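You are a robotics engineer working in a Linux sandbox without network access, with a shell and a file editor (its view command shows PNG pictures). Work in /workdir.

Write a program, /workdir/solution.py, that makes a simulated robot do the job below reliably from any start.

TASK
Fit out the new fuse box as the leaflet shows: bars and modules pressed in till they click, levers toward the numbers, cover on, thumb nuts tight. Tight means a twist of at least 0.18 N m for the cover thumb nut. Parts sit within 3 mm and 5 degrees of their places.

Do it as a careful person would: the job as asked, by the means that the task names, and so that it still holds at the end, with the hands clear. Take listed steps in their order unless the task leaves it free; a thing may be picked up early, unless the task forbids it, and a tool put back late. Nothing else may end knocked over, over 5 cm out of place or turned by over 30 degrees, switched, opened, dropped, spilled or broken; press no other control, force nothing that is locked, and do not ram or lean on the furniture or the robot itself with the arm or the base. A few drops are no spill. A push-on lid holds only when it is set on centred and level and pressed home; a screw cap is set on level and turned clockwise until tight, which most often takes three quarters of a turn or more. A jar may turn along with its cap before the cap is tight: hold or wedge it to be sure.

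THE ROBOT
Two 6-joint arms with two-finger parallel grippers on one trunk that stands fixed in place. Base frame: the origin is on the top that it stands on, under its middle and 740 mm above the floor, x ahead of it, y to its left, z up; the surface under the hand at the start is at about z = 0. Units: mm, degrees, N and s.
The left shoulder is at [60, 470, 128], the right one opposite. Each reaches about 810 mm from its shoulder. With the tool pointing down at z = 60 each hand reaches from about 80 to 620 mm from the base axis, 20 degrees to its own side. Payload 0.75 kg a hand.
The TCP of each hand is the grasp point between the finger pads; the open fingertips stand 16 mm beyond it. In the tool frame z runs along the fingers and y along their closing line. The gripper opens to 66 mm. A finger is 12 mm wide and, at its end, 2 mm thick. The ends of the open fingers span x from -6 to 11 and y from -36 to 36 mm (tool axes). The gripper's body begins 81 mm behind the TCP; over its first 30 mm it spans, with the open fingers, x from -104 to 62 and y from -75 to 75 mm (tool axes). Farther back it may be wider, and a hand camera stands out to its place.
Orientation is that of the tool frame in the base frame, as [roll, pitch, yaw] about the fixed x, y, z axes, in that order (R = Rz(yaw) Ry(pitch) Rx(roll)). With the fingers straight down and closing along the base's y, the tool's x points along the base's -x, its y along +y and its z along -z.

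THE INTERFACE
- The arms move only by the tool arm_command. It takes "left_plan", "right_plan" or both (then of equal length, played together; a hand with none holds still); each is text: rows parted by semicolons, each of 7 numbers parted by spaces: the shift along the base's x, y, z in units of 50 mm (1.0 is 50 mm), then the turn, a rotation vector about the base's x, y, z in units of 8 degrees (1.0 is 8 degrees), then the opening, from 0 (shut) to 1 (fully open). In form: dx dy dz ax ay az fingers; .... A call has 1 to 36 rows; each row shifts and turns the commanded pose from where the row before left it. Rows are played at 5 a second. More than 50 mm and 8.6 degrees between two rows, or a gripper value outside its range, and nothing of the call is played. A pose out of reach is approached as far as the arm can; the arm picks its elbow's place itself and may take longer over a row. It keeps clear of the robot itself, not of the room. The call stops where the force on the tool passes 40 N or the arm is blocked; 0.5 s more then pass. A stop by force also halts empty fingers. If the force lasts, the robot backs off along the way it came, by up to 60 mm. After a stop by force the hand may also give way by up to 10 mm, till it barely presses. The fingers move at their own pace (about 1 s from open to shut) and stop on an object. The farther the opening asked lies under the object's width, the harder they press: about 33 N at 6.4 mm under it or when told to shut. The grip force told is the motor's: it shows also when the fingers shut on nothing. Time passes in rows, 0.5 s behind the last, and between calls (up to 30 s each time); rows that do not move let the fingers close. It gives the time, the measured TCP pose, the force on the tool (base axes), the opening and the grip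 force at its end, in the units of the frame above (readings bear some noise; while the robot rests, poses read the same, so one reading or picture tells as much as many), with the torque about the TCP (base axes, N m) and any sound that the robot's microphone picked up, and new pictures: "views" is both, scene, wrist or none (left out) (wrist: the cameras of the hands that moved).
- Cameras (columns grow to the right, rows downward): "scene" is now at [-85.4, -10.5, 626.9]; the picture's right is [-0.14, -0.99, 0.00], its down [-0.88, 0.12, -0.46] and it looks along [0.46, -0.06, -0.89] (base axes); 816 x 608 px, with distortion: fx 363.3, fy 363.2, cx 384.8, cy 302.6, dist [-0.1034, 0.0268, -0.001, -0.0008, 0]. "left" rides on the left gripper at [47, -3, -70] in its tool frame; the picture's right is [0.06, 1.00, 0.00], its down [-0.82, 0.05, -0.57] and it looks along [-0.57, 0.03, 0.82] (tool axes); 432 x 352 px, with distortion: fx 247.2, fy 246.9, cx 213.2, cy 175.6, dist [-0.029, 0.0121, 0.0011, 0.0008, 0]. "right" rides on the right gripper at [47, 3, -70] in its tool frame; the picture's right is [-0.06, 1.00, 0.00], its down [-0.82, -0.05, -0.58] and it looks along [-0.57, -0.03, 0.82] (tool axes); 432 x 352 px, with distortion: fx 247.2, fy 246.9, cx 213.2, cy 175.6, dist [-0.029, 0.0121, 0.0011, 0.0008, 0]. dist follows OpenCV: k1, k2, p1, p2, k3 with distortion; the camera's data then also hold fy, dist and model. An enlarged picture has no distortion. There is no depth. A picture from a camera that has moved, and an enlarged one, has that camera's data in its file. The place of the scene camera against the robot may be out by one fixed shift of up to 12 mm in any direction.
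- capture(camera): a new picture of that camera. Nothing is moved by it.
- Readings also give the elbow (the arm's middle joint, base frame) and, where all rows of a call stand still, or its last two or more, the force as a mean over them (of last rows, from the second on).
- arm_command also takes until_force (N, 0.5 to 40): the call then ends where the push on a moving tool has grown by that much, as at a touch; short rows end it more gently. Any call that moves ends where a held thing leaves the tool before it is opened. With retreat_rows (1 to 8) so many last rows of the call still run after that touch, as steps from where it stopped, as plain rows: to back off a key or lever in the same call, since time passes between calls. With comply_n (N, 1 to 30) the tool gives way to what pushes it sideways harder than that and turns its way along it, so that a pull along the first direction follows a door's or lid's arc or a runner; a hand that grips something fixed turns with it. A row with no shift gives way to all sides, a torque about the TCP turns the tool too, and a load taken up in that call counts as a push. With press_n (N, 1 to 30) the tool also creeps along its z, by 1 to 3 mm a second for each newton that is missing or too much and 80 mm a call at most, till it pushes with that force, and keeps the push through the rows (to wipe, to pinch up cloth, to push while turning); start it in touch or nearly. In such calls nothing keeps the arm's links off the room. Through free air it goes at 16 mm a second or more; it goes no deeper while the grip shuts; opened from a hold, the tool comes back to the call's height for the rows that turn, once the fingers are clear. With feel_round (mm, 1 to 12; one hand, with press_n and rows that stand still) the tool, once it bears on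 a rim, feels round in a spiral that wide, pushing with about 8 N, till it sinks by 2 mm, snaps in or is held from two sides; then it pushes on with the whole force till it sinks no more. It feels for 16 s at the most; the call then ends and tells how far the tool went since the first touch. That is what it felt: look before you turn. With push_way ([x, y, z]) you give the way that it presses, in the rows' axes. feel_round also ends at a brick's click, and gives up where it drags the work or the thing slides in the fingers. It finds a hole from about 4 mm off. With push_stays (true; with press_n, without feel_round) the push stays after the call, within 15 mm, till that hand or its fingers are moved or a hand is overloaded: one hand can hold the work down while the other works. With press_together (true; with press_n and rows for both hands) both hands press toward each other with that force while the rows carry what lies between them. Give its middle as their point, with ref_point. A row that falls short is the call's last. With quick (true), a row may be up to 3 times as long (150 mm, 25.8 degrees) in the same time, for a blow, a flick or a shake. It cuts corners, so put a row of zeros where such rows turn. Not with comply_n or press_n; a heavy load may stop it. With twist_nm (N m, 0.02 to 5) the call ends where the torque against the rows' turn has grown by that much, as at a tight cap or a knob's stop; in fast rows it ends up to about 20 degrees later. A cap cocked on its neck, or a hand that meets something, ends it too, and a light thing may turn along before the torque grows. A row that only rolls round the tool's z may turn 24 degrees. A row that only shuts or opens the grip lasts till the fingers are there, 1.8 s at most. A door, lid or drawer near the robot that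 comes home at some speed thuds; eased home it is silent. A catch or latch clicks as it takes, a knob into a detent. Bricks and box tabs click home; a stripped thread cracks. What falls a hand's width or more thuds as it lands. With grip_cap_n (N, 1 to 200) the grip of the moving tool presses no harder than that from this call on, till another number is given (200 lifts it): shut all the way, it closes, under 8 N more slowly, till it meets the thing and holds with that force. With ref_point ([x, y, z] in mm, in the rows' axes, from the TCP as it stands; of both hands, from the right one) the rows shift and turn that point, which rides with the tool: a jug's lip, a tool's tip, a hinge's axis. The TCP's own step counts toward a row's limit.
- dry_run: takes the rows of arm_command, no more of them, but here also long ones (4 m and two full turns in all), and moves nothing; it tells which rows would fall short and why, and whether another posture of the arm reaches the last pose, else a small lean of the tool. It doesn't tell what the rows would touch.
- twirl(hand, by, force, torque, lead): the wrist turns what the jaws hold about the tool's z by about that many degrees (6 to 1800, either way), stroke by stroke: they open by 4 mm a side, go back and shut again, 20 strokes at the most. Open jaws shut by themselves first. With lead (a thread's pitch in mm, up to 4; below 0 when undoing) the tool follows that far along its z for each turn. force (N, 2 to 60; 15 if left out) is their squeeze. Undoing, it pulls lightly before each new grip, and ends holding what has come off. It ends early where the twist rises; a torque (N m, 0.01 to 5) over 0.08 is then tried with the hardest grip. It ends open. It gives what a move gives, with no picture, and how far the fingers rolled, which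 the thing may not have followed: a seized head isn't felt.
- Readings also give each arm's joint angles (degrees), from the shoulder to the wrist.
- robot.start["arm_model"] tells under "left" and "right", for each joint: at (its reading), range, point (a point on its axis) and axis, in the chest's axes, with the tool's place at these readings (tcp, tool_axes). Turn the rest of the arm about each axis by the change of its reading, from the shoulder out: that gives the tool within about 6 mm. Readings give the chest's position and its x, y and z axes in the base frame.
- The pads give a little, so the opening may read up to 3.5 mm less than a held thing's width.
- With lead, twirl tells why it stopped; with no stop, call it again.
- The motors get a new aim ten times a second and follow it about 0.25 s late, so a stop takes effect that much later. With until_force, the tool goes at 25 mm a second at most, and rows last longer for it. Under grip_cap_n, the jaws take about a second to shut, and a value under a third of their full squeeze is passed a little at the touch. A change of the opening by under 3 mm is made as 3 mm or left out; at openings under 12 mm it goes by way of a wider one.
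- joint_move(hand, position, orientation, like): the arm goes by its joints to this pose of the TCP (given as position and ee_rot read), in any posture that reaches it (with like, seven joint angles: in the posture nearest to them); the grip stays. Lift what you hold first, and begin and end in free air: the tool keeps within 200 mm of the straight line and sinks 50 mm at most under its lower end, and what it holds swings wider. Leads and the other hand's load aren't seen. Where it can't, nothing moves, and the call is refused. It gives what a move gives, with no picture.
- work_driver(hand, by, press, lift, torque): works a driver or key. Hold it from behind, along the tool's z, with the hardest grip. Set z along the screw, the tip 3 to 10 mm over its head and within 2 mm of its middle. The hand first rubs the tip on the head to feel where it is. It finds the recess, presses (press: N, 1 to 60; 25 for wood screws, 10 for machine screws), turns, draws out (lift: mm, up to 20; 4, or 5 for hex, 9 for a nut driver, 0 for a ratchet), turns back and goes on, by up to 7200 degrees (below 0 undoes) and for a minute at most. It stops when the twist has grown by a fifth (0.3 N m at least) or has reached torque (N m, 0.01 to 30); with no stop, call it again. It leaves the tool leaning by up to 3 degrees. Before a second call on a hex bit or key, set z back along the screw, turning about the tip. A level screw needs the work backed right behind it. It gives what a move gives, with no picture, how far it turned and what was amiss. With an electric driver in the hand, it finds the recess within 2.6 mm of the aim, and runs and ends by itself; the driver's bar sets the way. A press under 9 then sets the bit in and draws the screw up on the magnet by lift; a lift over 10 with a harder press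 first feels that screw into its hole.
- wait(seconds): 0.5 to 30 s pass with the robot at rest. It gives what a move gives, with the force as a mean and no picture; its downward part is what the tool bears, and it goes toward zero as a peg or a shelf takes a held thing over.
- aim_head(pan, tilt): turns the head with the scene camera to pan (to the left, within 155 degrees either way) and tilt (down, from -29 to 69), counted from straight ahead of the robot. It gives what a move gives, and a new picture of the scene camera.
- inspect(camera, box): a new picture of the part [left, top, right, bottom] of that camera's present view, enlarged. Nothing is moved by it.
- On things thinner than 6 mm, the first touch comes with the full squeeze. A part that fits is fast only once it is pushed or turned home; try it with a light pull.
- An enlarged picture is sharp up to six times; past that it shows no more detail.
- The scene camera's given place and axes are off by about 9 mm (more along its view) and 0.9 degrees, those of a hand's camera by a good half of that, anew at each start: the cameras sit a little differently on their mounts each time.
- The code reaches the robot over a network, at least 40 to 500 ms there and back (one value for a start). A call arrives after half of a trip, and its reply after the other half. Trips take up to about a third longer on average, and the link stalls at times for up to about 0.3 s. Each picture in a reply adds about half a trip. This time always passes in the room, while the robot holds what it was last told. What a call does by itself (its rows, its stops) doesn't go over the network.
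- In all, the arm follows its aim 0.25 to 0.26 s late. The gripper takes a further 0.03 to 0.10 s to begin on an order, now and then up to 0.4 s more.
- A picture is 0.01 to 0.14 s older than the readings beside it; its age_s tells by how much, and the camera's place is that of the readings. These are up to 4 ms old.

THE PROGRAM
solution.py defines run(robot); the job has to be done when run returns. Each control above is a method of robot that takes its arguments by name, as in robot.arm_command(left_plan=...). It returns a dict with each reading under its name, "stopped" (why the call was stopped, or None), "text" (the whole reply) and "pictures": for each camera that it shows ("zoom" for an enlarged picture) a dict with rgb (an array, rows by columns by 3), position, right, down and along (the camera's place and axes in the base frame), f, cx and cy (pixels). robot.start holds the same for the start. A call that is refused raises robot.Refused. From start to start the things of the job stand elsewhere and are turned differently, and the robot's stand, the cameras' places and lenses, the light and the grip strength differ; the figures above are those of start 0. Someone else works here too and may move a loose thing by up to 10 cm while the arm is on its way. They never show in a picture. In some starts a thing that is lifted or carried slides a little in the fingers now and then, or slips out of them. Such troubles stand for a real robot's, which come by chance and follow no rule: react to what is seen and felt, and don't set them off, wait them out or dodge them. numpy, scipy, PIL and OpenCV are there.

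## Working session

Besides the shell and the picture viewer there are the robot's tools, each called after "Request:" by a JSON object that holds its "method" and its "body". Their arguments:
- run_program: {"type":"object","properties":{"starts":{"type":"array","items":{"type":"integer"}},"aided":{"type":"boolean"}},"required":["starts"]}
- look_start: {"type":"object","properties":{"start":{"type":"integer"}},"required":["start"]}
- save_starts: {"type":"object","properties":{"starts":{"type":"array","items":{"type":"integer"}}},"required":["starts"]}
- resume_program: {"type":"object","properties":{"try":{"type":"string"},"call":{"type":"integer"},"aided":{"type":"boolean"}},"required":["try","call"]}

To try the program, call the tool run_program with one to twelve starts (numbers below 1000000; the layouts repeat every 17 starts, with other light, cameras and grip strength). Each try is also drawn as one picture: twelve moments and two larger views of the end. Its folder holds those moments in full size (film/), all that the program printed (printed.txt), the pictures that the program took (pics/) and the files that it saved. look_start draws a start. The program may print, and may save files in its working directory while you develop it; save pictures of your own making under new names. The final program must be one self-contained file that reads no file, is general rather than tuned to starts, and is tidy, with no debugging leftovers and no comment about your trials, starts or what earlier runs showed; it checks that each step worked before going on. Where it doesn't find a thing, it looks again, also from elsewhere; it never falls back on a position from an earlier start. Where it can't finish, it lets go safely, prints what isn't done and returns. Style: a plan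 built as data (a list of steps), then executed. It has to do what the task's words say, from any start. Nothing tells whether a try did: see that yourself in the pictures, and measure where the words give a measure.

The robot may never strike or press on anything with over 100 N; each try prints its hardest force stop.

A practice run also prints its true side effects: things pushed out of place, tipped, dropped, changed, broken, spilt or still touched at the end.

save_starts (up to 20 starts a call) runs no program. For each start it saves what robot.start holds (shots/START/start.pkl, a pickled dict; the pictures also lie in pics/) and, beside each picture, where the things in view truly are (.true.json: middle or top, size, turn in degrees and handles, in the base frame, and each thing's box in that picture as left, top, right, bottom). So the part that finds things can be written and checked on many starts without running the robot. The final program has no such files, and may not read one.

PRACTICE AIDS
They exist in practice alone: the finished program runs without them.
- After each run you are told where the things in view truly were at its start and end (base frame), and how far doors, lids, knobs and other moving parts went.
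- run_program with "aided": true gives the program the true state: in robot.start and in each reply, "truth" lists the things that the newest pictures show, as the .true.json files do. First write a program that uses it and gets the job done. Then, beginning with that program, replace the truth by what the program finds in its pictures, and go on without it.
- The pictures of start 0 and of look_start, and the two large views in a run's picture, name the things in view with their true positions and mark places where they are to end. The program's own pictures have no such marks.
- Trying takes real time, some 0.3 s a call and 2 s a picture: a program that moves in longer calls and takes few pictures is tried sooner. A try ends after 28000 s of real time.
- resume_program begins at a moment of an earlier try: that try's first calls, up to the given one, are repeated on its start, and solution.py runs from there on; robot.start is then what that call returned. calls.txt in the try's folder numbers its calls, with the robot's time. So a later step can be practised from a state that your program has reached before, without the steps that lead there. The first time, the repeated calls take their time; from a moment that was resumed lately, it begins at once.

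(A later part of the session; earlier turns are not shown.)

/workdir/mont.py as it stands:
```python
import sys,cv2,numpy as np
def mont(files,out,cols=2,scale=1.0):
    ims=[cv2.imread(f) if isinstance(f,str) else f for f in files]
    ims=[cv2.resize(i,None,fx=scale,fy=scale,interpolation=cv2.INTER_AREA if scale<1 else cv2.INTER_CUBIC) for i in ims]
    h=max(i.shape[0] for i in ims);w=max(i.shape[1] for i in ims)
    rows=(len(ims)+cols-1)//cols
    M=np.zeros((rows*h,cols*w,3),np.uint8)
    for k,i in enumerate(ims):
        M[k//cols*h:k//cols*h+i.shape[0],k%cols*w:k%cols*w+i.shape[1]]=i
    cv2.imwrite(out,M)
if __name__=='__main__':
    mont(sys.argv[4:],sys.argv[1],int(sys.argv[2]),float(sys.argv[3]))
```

View /workdir/runs/026_start19/film.png

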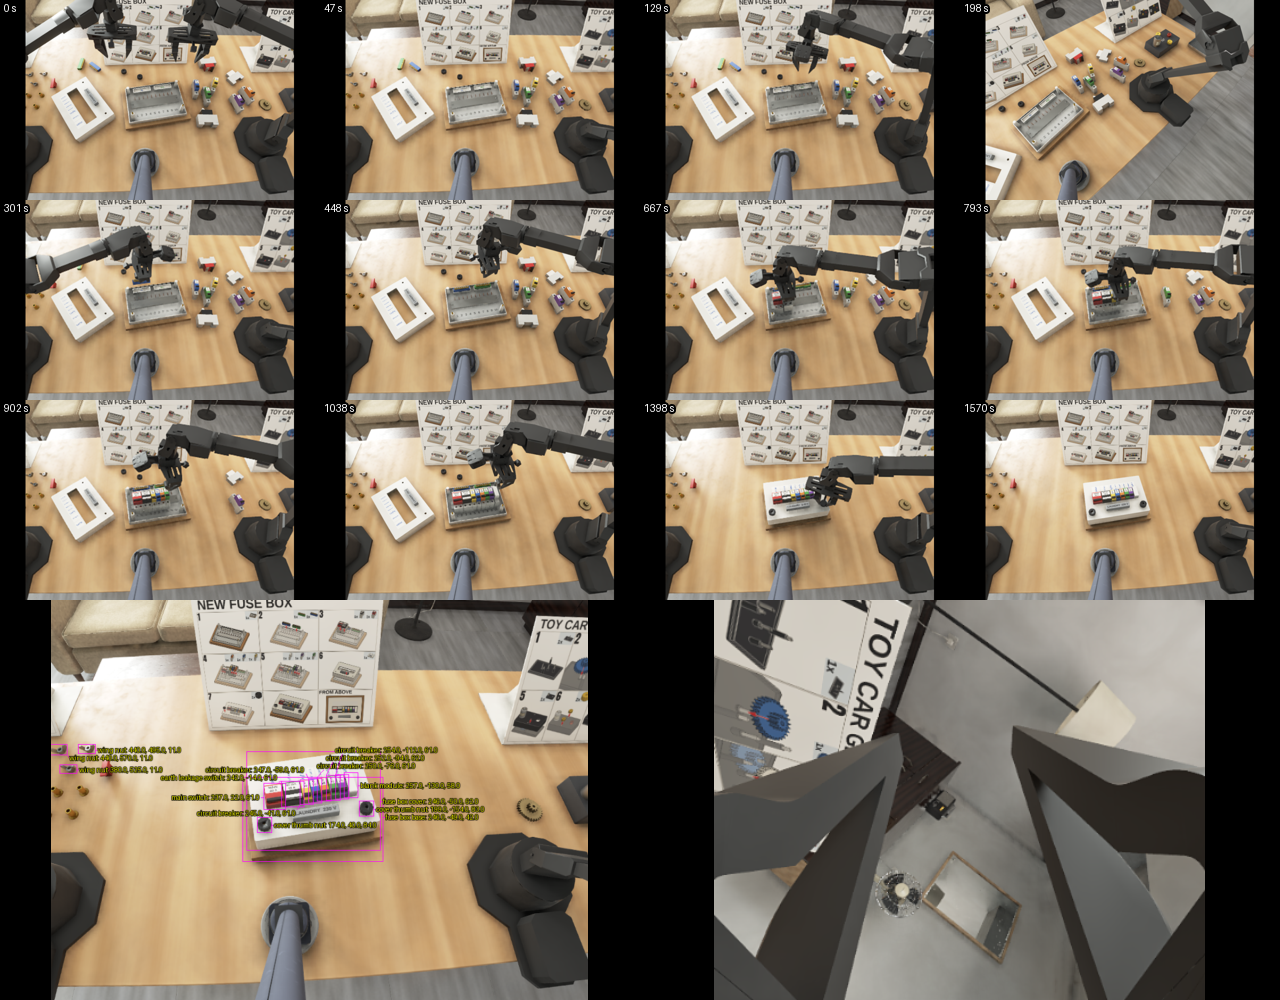

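```bash
cd /workdir/runs/026_start19 && awk '/^c[0-9]+ twirl/{p=1;print;next} /^c[0-9]+ /{p=0} p' replies.txt | cut -c1-300 | sed -n 1,50p; sed -n '775,790p' calls.txt | cut -c1-200; ls film; ls | grep -v '^n0'
```

```text
c779 twirl {'hand': 1, 'by': 1800, 'lead': 1.0, 'torque': 0.28, 'force': 20}
time_s: 1178.8
left_position: [173.1, 41.0, 95.7]
left_ee_rot: [178.4, 0.0, -47.1]
left_force: [-0.9, 2.8, -0.5]
left_mean force: [-0.58, 1.56, -1.89]
left_moment: [-0.1, -0.07, 0.0]
left_gripper_width: 37.9
left_finger_force: 0.1
left_joint angles: [74.6, 19.5, 0.0, 89.0, 1.5, 70.7, -153.0]
left_elbow: [102.0, 319.1, 391.1]
right_position: [403.0, -545.4, 386.1]
right_ee_rot: [-122.7, 39.7, -125.8]
right_force: [0.3, -0.7, -1.2]
right_mean force: [-0.11, -0.14, 0.1]
right_moment: [-0.01, 0.01, 0.03]
right_gripper_width: 58.9
right_finger_force: 0.2
right_joint angles: [-11.3, -35.1, 0.0, 113.3, -3.3, 36.5, -41.8]
right_elbow: [-61.9, -445.8, 407.9]
chest position: [0.1, 0.1, 128.2]
chest axes: [[1.0, 0.0, 0.0], [0.0, 1.0, 0.0], [0.0, 0.0, 1.0]]
head pan, tilt: [-3.4, 61.4]
fingers rolled: 1080.0
strokes: 7
c780 twirl {'hand': 1, 'by': 1800, 'lead': 1.0, 'torque': 0.28, 'force': 20}
time_s: 1246.6
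left_position: [170.1, 44.5, 93.5]
left_ee_rot: [178.5, -0.2, -45.1]
left_force: [0.1, -0.7, -0.9]
left_mean force: [0.69, -1.51, -0.81]
left_moment: [-0.13, -0.02, 0.02]
left_gripper_width: 65.5
left_finger_force: 0.1
left_joint angles: [75.0, 18.9, 0.0, 90.5, 1.3, 69.7, -150.6]
left_elbow: [99.8, 322.0, 393.0]
right_position: [403.0, -545.5, 386.1]
right_ee_rot: [-122.7, 39.7, -125.8]
right_force: [0.4, -0.4, 0.0]
right_mean force: [-0.18, -0.03, -0.07]
right_moment: [0.04, 0.01, 0.02]
right_gripper_width: 58.9
right_finger_force: 0.1
right_joint angles: [-11.3, -35.1, 0.0, 113.3, -3.3, 36.5, -41.8]
right_elbow: [-61.9, -445.8, 407.9]
chest position: [0.1, 0.1, 128.2]
chest axes: [[1.0, 0.0, 0.0], [0.0, 1.0, 0.0], [0.0, 0.0, 1.0]]
head pan, tilt: [-3.4, 61.4]
fingers rolled: 720.0
strokes: 5
775 1110.5 s arm_command
776 1110.7 s inspect
777 1113.2 s arm_command
778 1113.6 s inspect
779 1178.8 s twirl
780 1246.6 s twirl
781 1321.2 s twirl
782 1322.9 s arm_command
783 1324.4 s arm_command
784 1325.4 s arm_command
785 1325.7 s inspect
786 1327.2 s arm_command
787 1327.4 s capture
788 1336.7 s arm_command
789 1337.0 s inspect
790 1339.2 s arm_command
00_0s.png
01_47s.png
02_129s.png
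03_198s.png
04_301s.png
05_448s.png
06_667s.png
07_793s.png
08_902s.png
09_1038s.png
10_1398s.png
11_1570s.png
calls.txt
film
film.png
log.txt
pics
printed.txt
replies.txt
solution.py
state_0.pkl
state_1.pkl
state_10.pkl
state_11.pkl
state_12.pkl
state_2.pkl
state_3.pkl
state_4.pkl
state_5.pkl
state_6.pkl
state_7.pkl
state_8.pkl
state_9.pkl
state_prep.pkl
```

```bash
cd /workdir/runs/026_start22 && grep -n 'STATE 10' log.txt; sed -n '/STATE 10/,$p' log.txt | grep -v ' find ' | cut -c1-220;  awk '/^c[0-9]+ twirl/{p=1;print;next} /^c[0-9]+ /{p=0} p' replies.txt | grep -E 'twirl|width|rolled|strokes|stopped|heard|position' | cut -c1-400
```

```text
611:611 c720 t855 STATE 10 call 720
611 c720 t855 STATE 10 call 720
612 c721 t855 TRUTH {'cover': [-1.0, -1.0, 1.0, 0.0, 0.0, 0.0], 'neutral bar': [0.0, -0.0, 0.0, 0.0, 0.0, 180.0], 'main switch': [1.0, 0.0, 1.0, 0.0, 0.0, 0.0], 'earth leakage switch': [-0.0, -1.0, 1.0, 0.0, 0.0, 0.0], '
613 c721 t855 leg first thumb nut left 0 0.92 True [297.6 136.3  74.2] [0. 0. 1.]
614 c723 t859 loose first thumb nut 0.77 0.77 0.79 [ 2.9  3.7 -2.4  0.2 -0.1 -0. ]
615 c724 t861 at 28 [ 0.2 -2.3  0.5 -0.  -0.2 -0.3] [0.3, -0.5, 1.5]
616 c725 t861 loose first thumb nut 0.72 0.72 0.81 [ 0.  -0.4 -0.3 -0.5 -0.1 -0. ]
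617 c726 t863 at 10 [-0.7 -0.3  1.4 -0.1 -0.1  0.3] [0.5, -0.3, 1.1]
618 c727 t863 loose first thumb nut 0.61 0.61 0.78 [ 0.1 -0.4  0.5 -0.2  0.1 -0. ]
619 c728 t864 at 0 [ 0.5 -0.5 -0.5 -0.   0.  -0.3] [-0.3, -0.3, 1.3]
620 c729 t864 loose first thumb nut 0.60 0.60 0.78 [-0.  -0.4 -0.  -0.   0.1 -0. ]
621 c729 t864 grip [-0.2  0.5 -0.5 -0.1 -0.  -0.3]
622 c731 t866 load 0.51 0.52 24.50 [-0.7  0.   0.1 -0.3  1.1 -0. ]
623 c733 t867 load 0.74 0.74 24.50 [-0.1 -0.   0.1  0.   0.1  0. ]
624 c735 t876 load 0.55 0.50 24.50 [-0.1 -0.1  0.1 -0.  -0.1  0. ]
625 c735 t876 base 0.62 [-0.9  1.8  1.2 -0.2  0.3 -0.1]
626 c735 t876 hover [-1.6  2.3 49.2  0.4  0.3  0.2]
627 c737 t878 load 0.61 0.59 24.50 [-0. -0.  0. -0. -0.  0.]
628 c737 t878 base 0.61 [-0.3  0.1  0.  -0.   0.1 -0. ]
629 c737 t878 line 0.00 35 [ 1.6  2.2  0.7  0.  -0.1 -0.6]
630 c739 t879 load 0.61 0.59 24.50 [-0.1 -0.1  0.  -0.1 -0.   0. ]
631 c739 t879 base 0.57 [ 0.   0.4 -0.   0.1  0.1 -0.1]
632 c739 t879 line 0.00 35 [ 0.6  1.4 -0.1  0.2  0.1  0.2]
633 c741 t881 load 0.61 0.59 24.50 [-0. -0.  0. -0. -0.  0.]
634 c741 t881 base 0.61 [ 0.1 -0.3  0.2 -0.1  0.1 -0. ]
635 c741 t881 line 0.00 22 [-1.3  0.4 -0.2  0.1  0.1  0.3]
636 c743 t882 load 0.62 0.63 24.50 [ 0.  -0.1 -0.  -0.  -0.1  0. ]
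637 c743 t882 base 0.59 [ 0.5  0.2  0.1  0.  -0.1  0. ]
638 c743 t882 line 0.00 15 [-0.5 -0.4 -1.7 -0.  -0.2  0. ]
639 c745 t884 TROUBLE first thumb nut it is not between the fingers
641 c751 t892 follow True [0. 0. 0. 0. 0. 0.]
646 c770 t892 again 7.10 ['second thumb nut']
650 c787 t901 again 42.00 ['second thumb nut']
654 c807 t908 again -42.00 ['second thumb nut']
655 c807 t908 leg first thumb nut right 30 14.33 False [167.7 -92.    0. ] [0. 0. 1.]
656 c809 t920 loose first thumb nut 0.68 0.68 0.81 [ 4.7 -3.5 -1.7  0.1 -0.1  0. ]
657 c810 t922 at 28 [ 0.1 -1.3  0.1 -0.   0.1  0.2] [-0.4, 0.4, 1.2]
658 c811 t922 loose first thumb nut 0.64 0.64 0.82 [ 0.1  0.   0.2  0.1  0.3 -0. ]
659 c813 t924 at 10 [ 0.4 -0.5 -0.8 -0.2 -0.1 -0. ] [2.0, 2.8, -1.2]
660 c814 t924 loose first thumb nut 0.59 0.59 0.81 [ 0.   0.2  0.2  0.  -0.  -0. ]
661 c816 t927 at 0 [ 0.2  0.1 -0.1  0.1  0.3 -0.2] [0.4, 1.0, 0.5]
662 c817 t927 loose first thumb nut 0.58 0.58 0.81 [ 0.1  0.1  0.  -0.4 -0.1 -0. ]
663 c817 t927 grip [-0.  -0.  -0.1  0.6 -0.  -0.2]
664 c819 t928 load 0.45 0.42 24.80 [ 0.3 -0.3  0.1  0.1  0.5  0.1]
665 c821 t930 load 0.61 0.61 24.80 [-0.3 -0.   0.3  0.   0.   0. ]
666 c823 t933 load 0.56 0.57 24.80 [-0.2  0.1  0.1 -0.3  0.  -0.1]
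667 c825 t936 down [ 0.9  0.2 -0.5 -0.1  0.   0. ] [-1.6, -2.9, 12.5]
668 c829 t940 loose first thumb nut 0.62 0.63 0.76 [-0.1  0.8 -0.8  0.  -0.1 -0. ]
669 c830 t941 leg first thumb nut left 55 2.04 True [297.6 136.3  74.2] [0. 0. 1.]
670 c833 t952 loose first thumb nut 0.71 0.72 0.84 [ 1.8 -1.1  0.  -0.2 -0.  -0. ]
671 c836 t956 at 28 [ 0.1 -1.   1.7 -0.1 -0.2  0. ] [0.8, -6.6, -1.0]
672 c837 t956 loose first thumb nut 0.64 0.64 0.80 [ 0.5  0.   0.6 -0.1  0.  -0. ]
673 c840 t960 at 10 [-0.5 -0.4 -0.5  0.1  0.1 -0.1] [-1.7, 5.3, -0.6]
674 c841 t960 loose first thumb nut 0.61 0.61 0.79 [-0.2  0.   0.   0.1  0.  -0. ]
675 c845 t965 at 0 [ 1.5 -1.2  2.1 -0.3 -0.1  0.2] [0.5, -0.3, 0.6]
676 c846 t965 loose first thumb nut 0.56 0.56 0.78 [-0.1  0.1  0.2  0.1  0.1 -0. ]
677 c846 t965 grip [ 0.2 -2.1  1.9  0.5  0.2  0.2]
678 c848 t966 load 0.48 0.51 24.80 [-0.2  0.1 -0.2  0.4  0.4  0.1]
679 c850 t968 load 0.63 0.63 24.50 [0.  0.  0.1 0.2 0.5 0. ]
680 c852 t972 load 0.52 0.51 24.50 [-0.  -0.1 -0.   0.2  0.1  0.1]
681 c852 t972 base 0.57 [-3.   0.6 -0.1 -0.3  0.7  0.1]
682 c852 t972 hover [-0.2  3.2 49.5 -0.1  0.7 -0. ]
683 c854 t973 load 0.60 0.61 24.50 [ 0.  -0.1 -0.   0.2  0.1  0.1]
684 c854 t973 base 0.55 [ 1.7  0.9  0.9  0.  -0.2 -0.1]
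685 c854 t973 line 0.00 35 [ 2.3  1.3 -1.3  0.  -0.3  0.2]
686 c856 t974 load 0.57 0.55 24.50 [ 0.  -0.  -0.   0.2 -0.1  0. ]
687 c856 t974 base 0.60 [ 0.2  0.5  0.5  0.1  0.  -0.1]
688 c856 t974 line 0.00 35 [-0.8 -0.3 -1.2  0.   0.1  0.2]
689 c858 t976 load 0.60 0.59 24.50 [-0.1 -0.   0.1  0.2  0.   0.1]
690 c858 t976 base 0.59 [-0.4 -0.3 -0.2 -0.   0.   0. ]
691 c858 t976 line 0.00 22 [-1.1  0.4  1.4  0.2  0.1 -0.2]
692 c860 t977 load 0.62 0.60 24.50 [ 0.1  0.  -0.   0.2 -0.1  0. ]
693 c860 t977 base 0.57 [ 0.2 -0.   0.2 -0.   0.1 -0. ]
694 c860 t977 line 0.00 15 [-1.3  0.9  1.6  0.2  0.1  0.1]
695 c862 t980 load 0.47 0.48 24.20 [-0.2  0.2  0.2  0.1  0.3  0. ]
696 c862 t980 base 0.54 [-0.   0.4  0.   0.  -0.1  0. ]
697 c862 t980 lowered [-0.2  0.3  5.4  0.3 -0.1  0.1] [-1.3, 2.1, 11.6] False
698 c863 t1041 twirled None t_mean force: [0.09, -0.22, -0.09] | right_moment: [-0.02, 0.01, 0.0] | right_gripper_width: 39.7 | right_finger_force: 0.1 | right_joint angles: [-13.2, -35.2, 0.0, 111.9, 2.9, 37.6, -11.0] |
699 c864 t1102 twirled None ht_mean force: [-0.01, 0.05, 0.13] | right_moment: [-0.01, 0.0, 0.01] | right_gripper_width: 39.7 | right_finger_force: 0.1 | right_joint angles: [-13.1, -35.3, 0.0, 111.9, 2.9, 37.6, -11.0] |
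700 c865 t1139 twirled the twist at the wrist rose to the torque asked for -0.01] | right_gripper_width: 39.7 | right_finger_force: 0.0 | right_joint angles: [-13.1, -35.3, 0.0, 111.9, 2.9, 37.6, -11.0] | right_elbow: [-
701 c869 t1142 base 0.55 [-1.6  0.8 -1.2 -0.3  0.1  0.7]
702 c869 t1142 seated first thumb nut 0.67 [ 0.  -0.3  0.9  1.1 -1.1 -0.3]
703 c870 t1143 STATE 11 call 870
704 c871 t1143 TRUTH {'cover': [-1.0, -1.0, 1.0, 0.0, 0.0, 0.0], 'neutral bar': [0.0, -1.0, 0.0, 0.0, 0.0, 180.0], 'main switch': [0.0, -0.0, 1.0, 0.0, 0.0, 0.0], 'earth leakage switch': [-0.0, -1.0, 1.0, 0.0, 0.0, 0.0],
705 c871 t1143 TROUBLE second thumb nut it is not found
707 c877 t1151 follow True [0. 0. 0. 0. 0. 0.]
711 c894 t1151 again 7.10 ['second thumb nut']
715 c913 t1159 again 42.00 ['second thumb nut']
719 c935 t1167 again -42.00 ['second thumb nut']
720 c935 t1167 TROUBLE second thumb nut it is not found
722 c940 t1177 follow True [0. 0. 0. 0. 0. 0.]
726 c959 t1177 again 7.10 ['second thumb nut']
730 c977 t1186 again 42.00 ['second thumb nut']
734 c996 t1193 again -42.00 ['second thumb nut']
735 c996 t1193 TROUBLE second thumb nut it is not found
737 c1001 t1202 follow True [0. 0. 0. 0. 0. 0.]
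741 c1017 t1202 again 7.10 ['second thumb nut']
745 c1037 t1210 again 42.00 ['second thumb nut']
749 c1060 t1218 again -42.00 ['second thumb nut']
750 c1060 t1218 TROUBLE second thumb nut it is not found
752 c1065 t1228 follow True [0. 0. 0. 0. 0. 0.]
756 c1085 t1228 again 7.10 ['second thumb nut']
760 c1103 t1236 again 42.00 ['second thumb nut']
764 c1122 t1244 again -42.00 ['second thumb nut']
765 c1122 t1244 TROUBLE second thumb nut it is not found
c863 twirl {'hand': 1, 'by': 1800, 'lead': 1.0, 'torque': 0.28, 'force': 20}
left_position: [295.7, 134.8, 96.2]
left_gripper_width: 38.1
right_position: [401.6, -543.6, 394.5]
right_gripper_width: 39.7
chest position: [0.0, -0.0, 128.0]
fingers rolled: 960.0
strokes: 6
c864 twirl {'hand': 1, 'by': 1800, 'lead': 1.0, 'torque': 0.28, 'force': 20}
left_position: [295.4, 134.0, 92.9]
left_gripper_width: 38.1
right_position: [401.5, -543.5, 394.6]
right_gripper_width: 39.7
chest position: [0.0, -0.0, 128.0]
fingers rolled: 910.0
strokes: 6
c865 twirl {'hand': 1, 'by': 1800, 'lead': 1.0, 'torque': 0.28, 'force': 20}
left_position: [291.1, 130.1, 93.5]
left_gripper_width: 38.4
right_position: [401.5, -543.5, 394.7]
right_gripper_width: 39.7
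chest position: [0.0, -0.0, 128.0]
fingers rolled: 320.0
strokes: 4
stopped: the twist at the wrist rose to the torque asked for
```

```bash
cd /workdir/runs/026_start22 && awk '/^c(742|744|746|747) /{p=1;print;next} /^c[0-9]+ /{p=0} p' replies.txt | grep -vE '^right|chest|head|elbow' | cut -c1-300; ls n063* n064* | tr '\n' ' '; cd /workdir; python3 mont.py view/a.png 2 0.8 runs/026_start22/n0636.jpg runs/026_start22/n0637.jpg runs/026_start22/n0646.jpg runs/026_start22/film/11_*.png
```

```text
c742 arm_command {'left_plan': 3}
time_s: 882.1
left_position: [298.3, 135.3, 111.3]
left_ee_rot: [179.1, -0.4, 37.9]
left_force: [1.1, -0.1, 1.5]
left_mean force: [0.26, -0.47, 1.14]
left_moment: [0.07, 0.04, -0.01]
left_gripper_width: 24.5
left_finger_force: 29.5
left_joint angles: [54.8, 12.7, 0.0, 96.1, -0.5, 70.4, -87.2]
left joints allow a turn about the tool's z of: [80.0, -260.0]
c744 arm_command {'left_plan': 6}
time_s: 883.8
left_position: [298.5, 134.8, 101.7]
left_ee_rot: [178.8, -0.6, 37.6]
left_force: [0.7, 0.0, 0.6]
left_moment: [0.05, 0.06, 0.07]
left_gripper_width: 0.0
left_finger_force: 23.5
left_joint angles: [54.9, 13.2, 0.0, 97.3, -0.7, 68.3, -87.3]
left joints allow a turn about the tool's z of: [80.0, -260.0]
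stopped in row 5 (left hand): the held thing left the tool; the commanded pose is now the measured one
c746 arm_command {'left_plan': 2}
time_s: 885.2
left_position: [298.5, 134.9, 101.6]
left_ee_rot: [178.8, -0.6, 37.6]
left_force: [-0.5, -0.7, 0.2]
left_mean force: [0.16, -0.64, -0.1]
left_moment: [0.01, 0.04, -0.03]
left_gripper_width: 30.1
left_finger_force: 0.0
left_joint angles: [54.9, 13.2, 0.0, 97.4, -0.7, 68.3, -87.3]
left joints allow a turn about the tool's z of: [80.0, -260.0]
c747 arm_command {'left_plan': 4}
time_s: 886.6
left_position: [300.4, 131.7, 190.4]
left_ee_rot: [177.7, -0.5, 38.2]
left_force: [0.0, -0.5, -0.4]
left_moment: [-0.06, -0.08, -0.03]
left_gripper_width: 30.1
left_finger_force: 0.0
left_joint angles: [54.9, 9.5, 0.0, 85.1, -0.7, 83.2, -86.8]
left joints allow a turn about the tool's z of: [80.0, -260.0]
n0630.jpg n0630.pkl n0631.jpg n0631.pkl n0633.jpg n0633.pkl n0634.jpg n0634.pkl n0636.jpg n0636.pkl n0637.jpg n0637.pkl n0646.jpg n0646.pkl 
```

View /workdir/view/a.png

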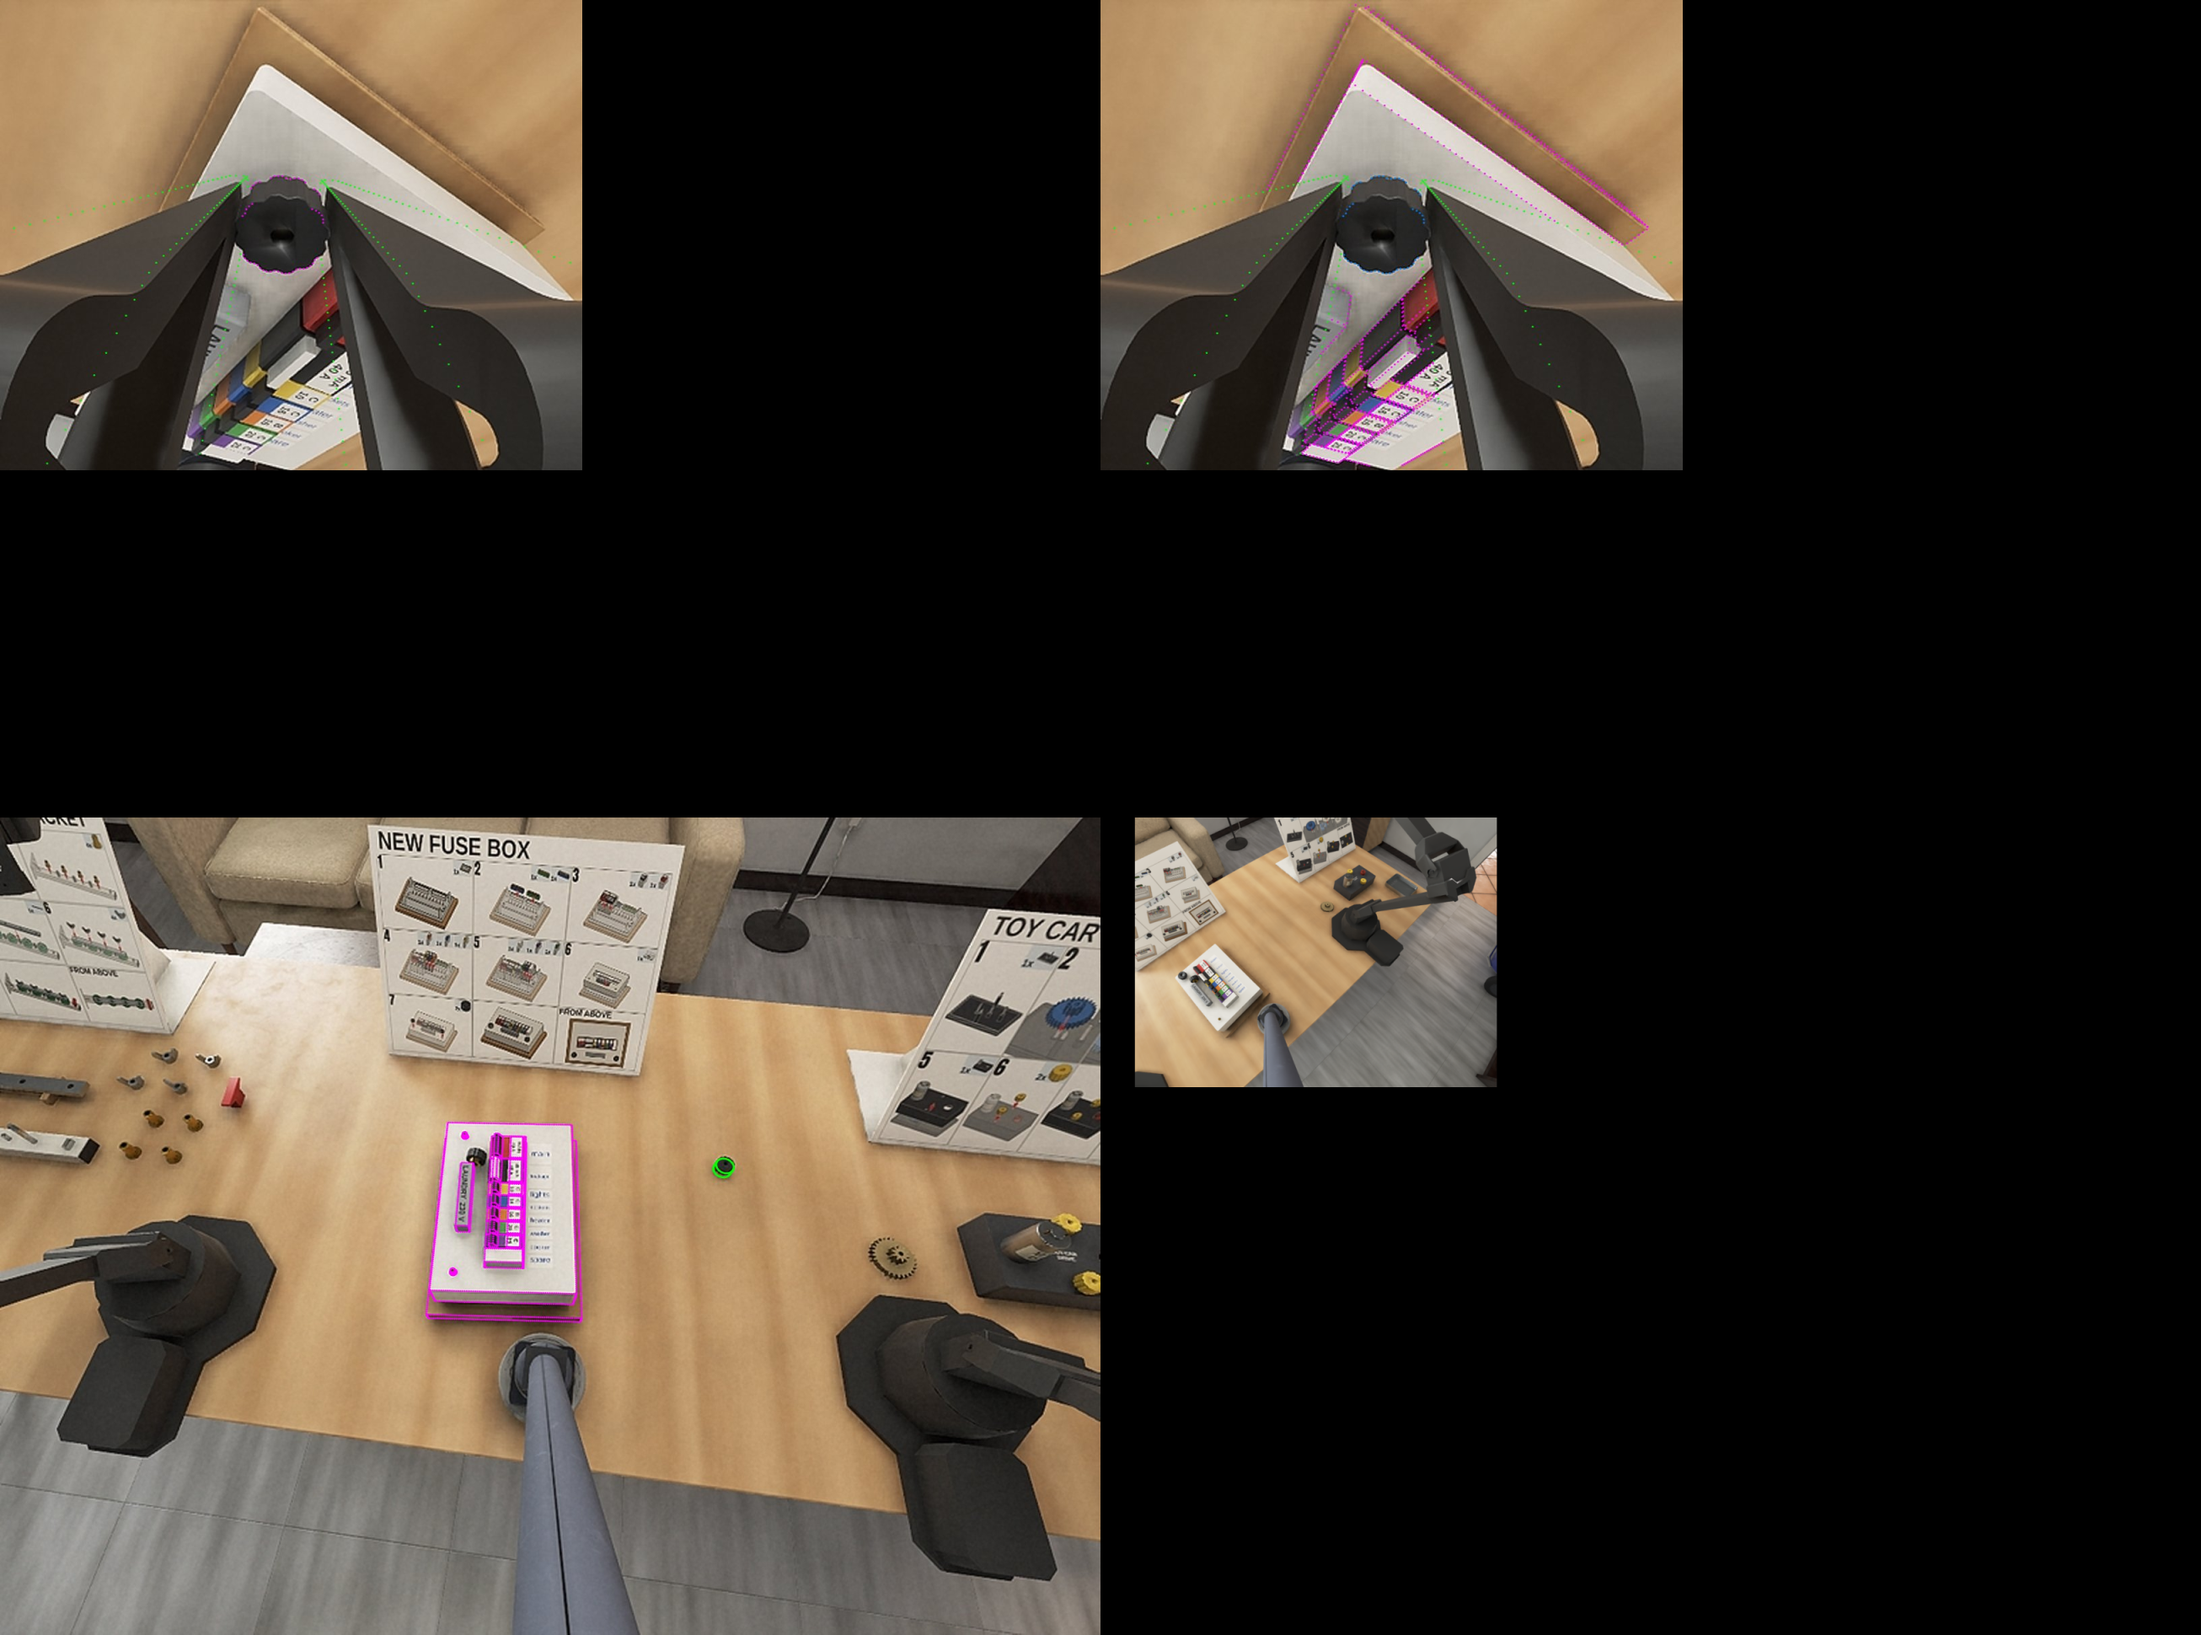

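```bash
cd /workdir/runs/026_start17 && grep -E 'TRUTH|TROUBLE|seated|lowered|pressed' log.txt | sed -E "s/'(neutral|earth) bar': \[[^]]*\], //g; s/\.0//g; s/ (breaker|switch|module)'/'/g" | cut -c1-330 | sed -n '8,200p'
```

```text
175 c265 t342 pressed 14 False [-0.8  0.2  0.7  0.3  0.1  0. ] [-0.6, -1.1, 7.4]
178 c268 t345 pressed 18 True [-0.5 -0.2 -0.4  0.4  0.1  0.1] [-1.9, -2.4, 3.1]
180 c272 t348 seated earth bar 0.58 [-2.7 -0.2  3.3  0.5  2.8 -0. ]
182 c274 t350 TRUTH {'earth bar': [-1, 0, 0, 0, 0, 0]}
233 c336 t424 lowered [ 0.9 -0.1  6.3 -0.   0.2 -0.2] [0.1, -0.5, 3.9] False
236 c339 t427 pressed 10 False [ 0.6 -0.   5.4 -0.   0.2 -0.3] [0.6, 4.2, 4.1]
239 c342 t430 pressed 14 False [ 0.7  0.   4.5 -0.1  0.2 -0.1] [-0.1, 1, -5.2]
242 c345 t433 pressed 18 False [ 0.6 -0.1  3.7  0.1  0.2 -0.1] [1.3, 1.4, -2]
245 c348 t436 pressed 22 True [ 0.6 -0.   0.5  0.4  0.7  0. ] [-0.1, 0, -4.6]
247 c352 t440 seated main switch 0.54 [ 0.4  0.3  0.7  0.6  1.1 -0.3]
249 c354 t441 TRUTH {'main': [1, -1, 1, 0, 0, 0]}
254 c358 t448 TROUBLE earth leakage switch it is not where it was seen
317 c440 t536 lowered [ 0.4  0.3  5.5  0.   0.2 -0.1] [0, 0, 7.9] False
320 c443 t540 pressed 10 False [0.2 0.3 4.2 0.1 0.6 0. ] [-0.5, 1.9, 3.6]
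323 c446 t542 pressed 14 True [0.4 0.3 1.1 0.3 0.8 0.1] [0, 1.3, 3.5]
325 c450 t546 seated earth leakage switch 0.58 [0.8 0.5 1.3 0.6 0.8 0. ]
327 c452 t547 TRUTH {'main': [-0, -0, 1, 0, 0, 0], 'earth leakage': [1, -1, 2, 0, 0, 1]}
353 c474 t571 lowered [ 0.3  0.1  5.3  0.  -0.1  0.1] [0, 0.1, 7.5] False
356 c477 t574 pressed 10 False [ 0.4  0.1  3.5 -0.  -0.2  0.1] [0.1, 0.4, -0.9]
359 c480 t577 pressed 14 True [ 1.   0.1 -0.   0.  -0.5  0.3] [-1.9, -2.1, -2.2]
361 c484 t580 seated yellow breaker 0.52 [ 0.9  0.3  0.2  0.1 -0.1  0.4]
363 c486 t582 TRUTH {'main': [0, -1, 1, 0, 0, 0], 'earth leakage': [1, -1, 2, 0, 0, 1], 'yellow': [0, -0, 1, 0, 0, 1]}
386 c506 t603 lowered [ 0.9  0.1  5.6 -0.  -0.   0. ] [-0.9, -0.9, 5.3] False
389 c509 t606 pressed 10 False [ 0.7  0.   4.4  0.1 -0.   0.1] [0.9, 1.5, 0.4]
392 c512 t609 pressed 14 False [0.8 0.1 3.8 0.  0.1 0.1] [0.9, 2.7, 0.3]
395 c515 t612 pressed 18 False [ 1.   0.1  1.5 -0.   0.1  0.5] [0.3, 1, -3.5]
398 c518 t615 pressed 22 True [1.  0.  0.4 0.  0.5 0.7] [-0.6, 0, -1.9]
400 c522 t619 seated blue breaker 0.57 [0.8 0.5 0.4 0.5 0.6 0.3]
402 c524 t620 TRUTH {'main': [0, -1, 1, 0, 0, 0], 'earth leakage': [1, -1, 2, 0, 0, 1], 'yellow': [0, -0, 1, 0, 0, 1], 'blue': [1, 0, 1, 0, 0, 1]}
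431 c548 t648 lowered [ 1.1 -0.   5.5  0.1 -0.1  0.3] [-0.7, -1.9, 7.3] False
434 c551 t651 pressed 10 False [ 1.2 -0.1  3.9  0.2 -0.3  0.2] [0.2, -0.8, -0.8]
437 c554 t654 pressed 14 False [ 1.6 -0.1  1.5  0.1 -0.6  0.5] [1.3, 2, -1.4]
440 c557 t657 pressed 18 True [ 1.6 -0.   0.   0.  -0.8  0.7] [-0.1, 1.2, 3.2]
442 c561 t661 seated orange breaker 0.55 [ 1.1  0.3  0.6  0.4 -0.1  0.4]
444 c563 t662 TRUTH {'main': [0, -1, 1, 0, 0, 0], 'earth leakage': [1, -1, 2, 0, 0, 1], 'yellow': [0, -0, 1, 0, 0, 1], 'blue': [-0, 0, 1, 0, 0, 1], 'orange': [0, -1, 1, 0, 0, 1]}
470 c585 t685 lowered [ 0.4 -0.   5.2  0.6  0.1  0.5] [0.7, -2.3, 10.7] False
473 c588 t688 pressed 10 False [ 0.4 -0.   4.7  0.6  0.1  0.5] [0, 0.7, 0.8]
476 c591 t691 pressed 14 False [ 1.   0.1  2.3  0.5 -0.2  0.7] [-0.5, -1.7, -1.7]
479 c594 t694 pressed 18 True [ 1.   0.1  0.5  0.5 -0.1  0.7] [0.7, 1.9, 1.8]
481 c598 t698 seated green breaker 0.55 [1.1 0.2 0.8 0.7 0.  0.6]
483 c600 t699 TRUTH {'main': [0, -1, 1, 0, 0, 0], 'earth leakage': [1, -1, 2, 0, 0, 1], 'yellow': [0, -0, 1, 0, 0, 1], 'blue': [0, -1, 1, 0, 0, 1], 'orange': [0, -1, 1, 0, 0, 1], 'green': [1, -0, 1, 0, 0, 1]}
506 c620 t721 lowered [ 0.8 -0.   5.6 -0.   0.1  0.2] [0, -1.3, 5.6] False
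509 c623 t724 pressed 10 False [ 0.8 -0.   4.3 -0.1  0.3  0.3] [0.8, 0.5, 0.6]
512 c626 t727 pressed 14 False [ 0.7 -0.   2.8 -0.1  0.3  0.4] [-0.6, 0.4, 1.1]
515 c629 t730 pressed 18 True [ 0.7 -0.  -0.3 -0.2  0.1  0.4] [1.7, 0.8, -0.1]
517 c633 t734 seated purple breaker 0.56 [0.9 0.3 0.3 0.1 0.3 0.2]
519 c635 t735 TRUTH {'main': [0, -1, 1, 0, 0, 0], 'earth leakage': [1, -1, 1, 0, 0, 1], 'yellow': [0, -0, 1, 0, 0, 1], 'blue': [0, -1, 1, 0, 0, 1], 'orange': [0, -1, 1, 0, 0, 1], 'green': [0, -0, 1, 0, 0, 1], 'purple': [1, 0, 1, 0, 0, 1]}
586 c696 t809 TROUBLE blank module the base is not where it was seen
597 c713 t832 TROUBLE blank module it is not where it was seen
619 c748 t868 TROUBLE blank module it is not where it was seen
672 c809 t940 lowered [ 1.8  0.3 17.   0.4  0.1  0.9] [-4.6, -9.9, 33.8] False
678 c814 t945 lowered [ 1.5  0.8 17.3  0.1  1.1  0.7] [-5.4, -13.8, 33.7] False
693 c825 t955 lowered [ 3.8 -0.1 19.5 -0.1  0.3  0.7] [-1.5, -2.5, 6.8] False
708 c836 t965 lowered [ 4.2  1.6 23.2  0.4  0.   0.8] [-1.1, -4.1, 7.3] False
715 c842 t971 TROUBLE blank module the right arm was stopped (stopped in row 3 (right hand): the force on the tool passed its limit at 40 N (the readings are from after the stop); the commanded pose is now the measured one)
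725 c859 t991 TROUBLE blank module the base is not where it was seen
```

```bash
cd /workdir/runs/026_start17 && sed -n '250,270p;520,680p' log.txt | grep -vE ' (find|at) ' | cut -c1-150 | awk 'NR<=14 || NR>=40'
```

```text
249 c354 t441 TRUTH {'neutral bar': [-1.0, -0.0, 0.0, 0.0, 0.0, 180.0], 'earth bar': [-1.0, 0.0, 0.0, 0.0, 0.0, 0.0], 'main switch': [1.0, -1.0, 1.0, 
250 c354 t441 leg earth leakage switch right 15 15.46 False [ 340.9 -273.3    0. ] [0. 0. 1.]
251 c356 t446 loose earth leakage switch 0.70 0.70 0.98 [ 1.3 -0.1  1.   0.2 -0.2 -0. ]
253 c358 t448 loose earth leakage switch 0.04 0.03 0.05 [ 2.   1.6 -0.8 -0.1  0.1 -0.5]
254 c358 t448 TROUBLE earth leakage switch it is not where it was seen
256 c364 t456 follow True [0. 0. 0. 0. 0. 0.]
268 c391 t456 again -5.90 []
269 c391 t456 leg earth leakage switch right 10 15.20 False [ 363.2 -472.3    0. ] [0. 0. 1.]
519 c635 t735 TRUTH {'neutral bar': [-1.0, -0.0, 0.0, 0.0, 0.0, 180.0], 'earth bar': [-1.0, 0.0, 0.0, 0.0, 0.0, 0.0], 'main switch': [0.0, -1.0, 1.0, 
520 c635 t735 leg blank module right 10 14.45 False [ 467.4 -408.1    0. ] [0. 0. 1.]
521 c637 t741 loose blank module 0.71 0.71 0.94 [ 2.2  0.5  1.1 -0.1 -0.5 -0.1]
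523 c639 t743 loose blank module 0.71 0.71 0.88 [ 0.7 -0.2 -0.5  0.1 -0.   0. ]
525 c641 t744 loose blank module 0.67 0.67 0.79 [-0.4 -0.1 -0.   0.2  0.2 -0. ]
527 c643 t746 loose blank module 0.60 0.60 0.78 [ 0.1 -0.1 -0.   0.  -0.1  0.1]
556 c676 t790 line 6.00 82 [-11.2  -0.  -12.    0.   13.4  -0.3]
557 c678 t792 load 0.08 0.89 43.80 [ 0.6 -0.3  2.4  0.1 -6.9 -0.4]
558 c678 t792 base 0.32 [-0.5 -0.   0.1  0.1  0.  -0. ]
559 c678 t792 line 6.00 82 [ 2.1 -1.1 -2.6 -0.2  6.9  0.3]
560 c680 t795 load 0.14 0.22 43.80 [-5.1  1.6  1.2 -0.7 -1.4  1.2]
561 c680 t795 base 0.31 [-0.   0.4 -0.6  0.   0.1  0.1]
562 c680 t795 line 4.20 32 [-11.7  -2.1   3.7   0.2   3.   -0.5]
563 c682 t796 load 0.10 0.56 43.80 [-18.4   1.    9.6  -0.3 -13.8  -0.1]
564 c682 t796 base 0.35 [ 0.  -0.1  0.1 -0.1 -0.  -0. ]
565 c682 t796 line 4.20 32 [ -9.5  -2.7 -17.4  -0.6  13.4  -0.3]
566 c684 t798 load 0.29 0.27 43.80 [ 0.4 -0.1  0.1  0.1  0.  -0.7]
567 c684 t798 base 0.36 [ 0.1 -0.4  0.5  0.1 -0.   0.1]
568 c684 t798 line 4.20 32 [ 3.9 -1.1 -5.9 -1.  -0.7  0.2]
569 c686 t800 load 0.28 0.20 43.80 [ 0.3  0.  -0.1  0.   0.7 -0.1]
570 c686 t800 base 0.31 [ 0.1 -0.3 -0.2 -0.  -0.1 -0. ]
571 c686 t800 line 4.20 32 [ 2.4 -0.6 -1.7 -0.3 -1.1 -0.2]
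572 c688 t802 load 0.29 0.30 43.80 [ 1.3  0.1  0.2 -0.1  0.2  0.1]
573 c688 t802 base 0.32 [0.  0.4 0.  0.  0.1 0. ]
574 c688 t802 line 0.90 15 [ 4.9 -0.3  5.1 -0.2 -0.5  0.1]
575 c690 t803 load 0.45 0.35 43.80 [ 2.5  0.1 -0.3  0.   2.4 -0.2]
576 c690 t803 base 0.32 [ 0.2  0.1 -0.1 -0.   0.  -0. ]
577 c690 t803 line 0.90 15 [ 3.4 -0.2  6.  -0.2 -2.4  0.2]
578 c692 t805 load 0.48 0.39 43.80 [ 1.8  0.4  0.  -0.1  0.8  0.1]
579 c692 t805 base 0.32 [-0.2 -0.2  0.1  0.   0.1  0. ]
580 c692 t805 line 0.90 15 [ 1.8  0.1  4.6  0.4 -0.2  0.2]
581 c694 t806 load 0.11 0.33 44.10 [ 3.5 -0.2  0.9  0.1 -5.1 -0.7]
582 c694 t806 base 0.31 [ 0.   0.2 -0.3  0.1 -0.1 -0.1]
583 c694 t806 line 0.90 15 [ 5.1 -0.1  2.2 -0.6  4.9  0.8]
584 c696 t809 load 0.10 0.47 44.10 [ -7.1  -0.2   1.3   0.  -10.4  -1. ]
585 c696 t809 base 0.22 [-0.1  1.1 -0.3 -0.3 -0.  -0. ]
586 c696 t809 TROUBLE blank module the base is not where it was seen
588 c701 t817 follow True [0. 0. 0. 0. 0. 0.]
592 c705 t817 again -5.90 []
593 c705 t817 leg blank module right True 14.25 False [ 407.3 -530.7    0. ] [0. 0. 1.]
594 c707 t825 load 0.31 0.34 44.10 [ 0.3  0.   0.  -0.   0.1 -0.1]
595 c709 t828 down [-0.5  0.1 -2.5  0.1 -0.2 -0.1] [-1.0, 0.6, 1.3]
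596 c713 t832 loose blank module 0.03 0.10 0.28 [-17.7   6.5  -0.1   0.   -0.1  11.7]
597 c713 t832 TROUBLE blank module it is not where it was seen
599 c719 t839 follow True [0. 0. 0. 0. 0. 0.]
604 c728 t839 again -5.90 []
605 c728 t839 leg blank module right 10 14.30 False [ 313.9 -455.1    0. ] [0. 0. 1.]
606 c730 t848 loose blank module 0.69 0.69 0.95 [ 2.4  0.6  1.2 -0.3 -0.5 -0.2]
608 c732 t850 loose blank module 0.68 0.68 0.88 [ 0.3 -0.7 -0.4 -0.  -0.1 -0.1]
610 c734 t852 loose blank module 0.64 0.64 0.77 [ 0.1  0.2 -0.1  0.4  0.2  0.2]
612 c736 t854 loose blank module 0.52 0.52 0.82 [-0.2 -0.1  0.3 -0.3  0.  -0.1]
613 c736 t854 grip [-0.2  0.4 -0.2 -0.  -0.4  0.1]
614 c738 t855 load 0.43 0.81 43.80 [ 1.5  0.2 -4.  -0.2 13.2 -0.1]
615 c740 t857 load 0.93 0.94 43.80 [-0.1 -0.   0.1 -0.  -0.   0. ]
616 c742 t861 load 0.02 0.92 43.80 [ -6.2  -0.1  -7.6   0.1 -23.    0. ]
617 c744 t865 down [-0.3  0.1  2.   0.3 -0.3 -0. ] [-9.3, -2.3, 21.8]
618 c748 t868 loose blank module 0.24 0.24 0.68 [-2.3 12.  -1.9 -0.5  0.6 -0.1]
619 c748 t868 TROUBLE blank module it is not where it was seen
621 c754 t876 follow True [0. 0. 0. 0. 0. 0.]
626 c762 t876 again -5.90 []
627 c762 t876 leg blank module right 15 14.44 False [ 322.8 -476.9    0. ] [0. 0. 1.]
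628 c764 t887 loose blank module 0.69 0.69 1.00 [ 2.1 -0.8  0.8  0.  -0.   0.1]
630 c766 t890 loose blank module 0.68 0.68 1.00 [ 0.1  0.2 -0.7 -0.1 -0.1 -0. ]
632 c768 t891 loose blank module 0.67 0.67 0.99 [-0.4 -0.1 -0.6  0.1 -0.3 -0.1]
634 c770 t893 loose blank module 0.62 0.62 0.99 [ 0.2 -0.1 -0.2  0.3 -0.   0.1]
635 c770 t893 grip [ 0.2  0.3  0.5  0.2 -0.3  0.1]
636 c772 t894 load 0.61 0.61 43.80 [ 0.1 -0.5 -1.3  0.2  0.  -0.1]
637 c774 t896 load 0.78 0.78 43.80 [-0.1 -0.   0.1  0.1 -0.1  0. ]
638 c776 t902 load 0.51 0.51 43.80 [ 0.   0.   0.2 -0.1 -0.  -0.1]
639 c778 t906 down [ 1.1  0.1 -0.3 -0.3 -0.4  0.5] [-2.0, 1.3, 11.0]
640 c782 t909 loose blank module 0.48 0.48 0.96 [ 2.5 -0.   0.7  0.7 -0.1 -0.8]
641 c783 t910 leg blank module right 1 1.04 True [ 224.7 -160.6   23.3] [0. 0. 1.]
642 c785 t914 loose blank module 0.29 0.30 0.96 [-0.5  1.6 -0.  -0.9 -0.3  1.2]
644 c787 t916 loose blank module 0.37 0.22 0.99 [ 0.8 -3.4  0.4  0.6  0.  -0. ]
646 c789 t918 loose blank module 0.26 0.21 0.99 [ 0.3  0.2 -0.2  0.1  0.8 -0.4]
648 c791 t919 loose blank module 0.27 0.13 0.97 [-0.5  1.5  0.   1.5 -0.5  0.3]
649 c791 t919 grip [ 2.9 -0.2 -0.2 -0.9  1.6 -0.2]
650 c793 t921 load 0.28 0.33 43.80 [ -0.7   0.3   6.1  -0.2 -13.1   0. ]
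651 c795 t923 load 0.67 0.67 43.80 [ 0.3 -0.3  0.   0.2  0.3  0. ]
652 c797 t929 load 0.40 0.42 43.80 [ 0.2 -0.1  0.1  0.1  0.1  0.1]
653 c797 t929 base 0.40 [-0.   0.1  0.8 -0.1  0.  -0. ]
654 c797 t929 hover [ 8.6 -1.2 93.7  0.1  0.  -0.2]
655 c799 t930 load 0.42 0.39 43.80 [ 0.1 -0.   0.3  0.1  0.1  0. ]
656 c799 t930 base 0.40 [-0.3 -0.1 -0.1  0.  -0.  -0. ]
657 c799 t930 line 6.00 82 [ 0.4 -0.2  0.4  0.   0.1 -0.1]
658 c801 t932 load 0.02 0.47 43.80 [23.3  0.6 -1.2 -0.1 11.8  0.3]
659 c801 t932 base 0.39 [ 0.5  0.2  0.3  0.1 -0.1 -0. ]
660 c801 t932 line 4.20 32 [ 22.4  -2.6   6.3  -0.5 -11.6  -0.3]
661 c803 t934 load 0.31 0.32 43.80 [ 0.1  0.3 -0.7 -0.2  0.  -0.2]
662 c803 t934 base 0.38 [ 0.1  1.2 -0.6 -0.   0.  -0. ]
663 c803 t934 line 4.20 32 [ 1.2 -2.5  0.7 -0.4 -0.1  0.3]
664 c805 t936 load 0.35 0.39 43.80 [-0.2  0.4 -0.5 -0.1 -0.2 -0. ]
665 c805 t936 base 0.41 [-0.   0.4 -0.1  0.   0.1  0. ]
666 c805 t936 line 0.90 15 [ 1.6 -0.2  2.6  0.1  0.3 -0. ]
667 c807 t938 load 0.37 0.40 43.80 [-0.   1.1 -0.2 -0.4 -0.1 -0.1]
668 c807 t938 base 0.39 [-0.   0.5  0.  -0.1 -0.   0. ]
669 c807 t938 line 0.90 15 [ 0.4 -0.8  2.4 -0.4  0.4  0.6]
670 c809 t940 load 0.43 0.41 44.10 [ 2.   0.2 -1.3 -0.   1.1 -0.3]
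671 c809 t940 base 0.36 [-0.1  1.3 -0.4 -0.1  0.1  0. ]
672 c809 t940 lowered [ 1.8  0.3 17.   0.4  0.1  0.9] [-4.6, -9.9, 33.8] False
673 c812 t943 load 0.41 0.44 44.10 [ 0.2  0.2 -0.6 -0.3  0.1 -0.1]
674 c812 t943 base 0.36 [-0.  -0.4  0.3 -0.2 -0.  -0. ]
675 c812 t943 line 0.90 15 [ 0.8  0.4  2.3 -0.3  0.3  0.8]
676 c814 t945 load 0.41 0.41 44.10 [ 0.6  0.  -1.1 -0.1  0.1 -0.1]
677 c814 t945 base 0.34 [ 0.   1.5 -0.3  0.2  0.   0. ]
678 c814 t945 lowered [ 1.5  0.8 17.3  0.1  1.1  0.7] [-5.4, -13.8, 33.7] False
679 c817 t948 load 0.43 0.44 44.10 [ 0.2 -0.3 -1.1 -0.   0.1 -0. ]
```

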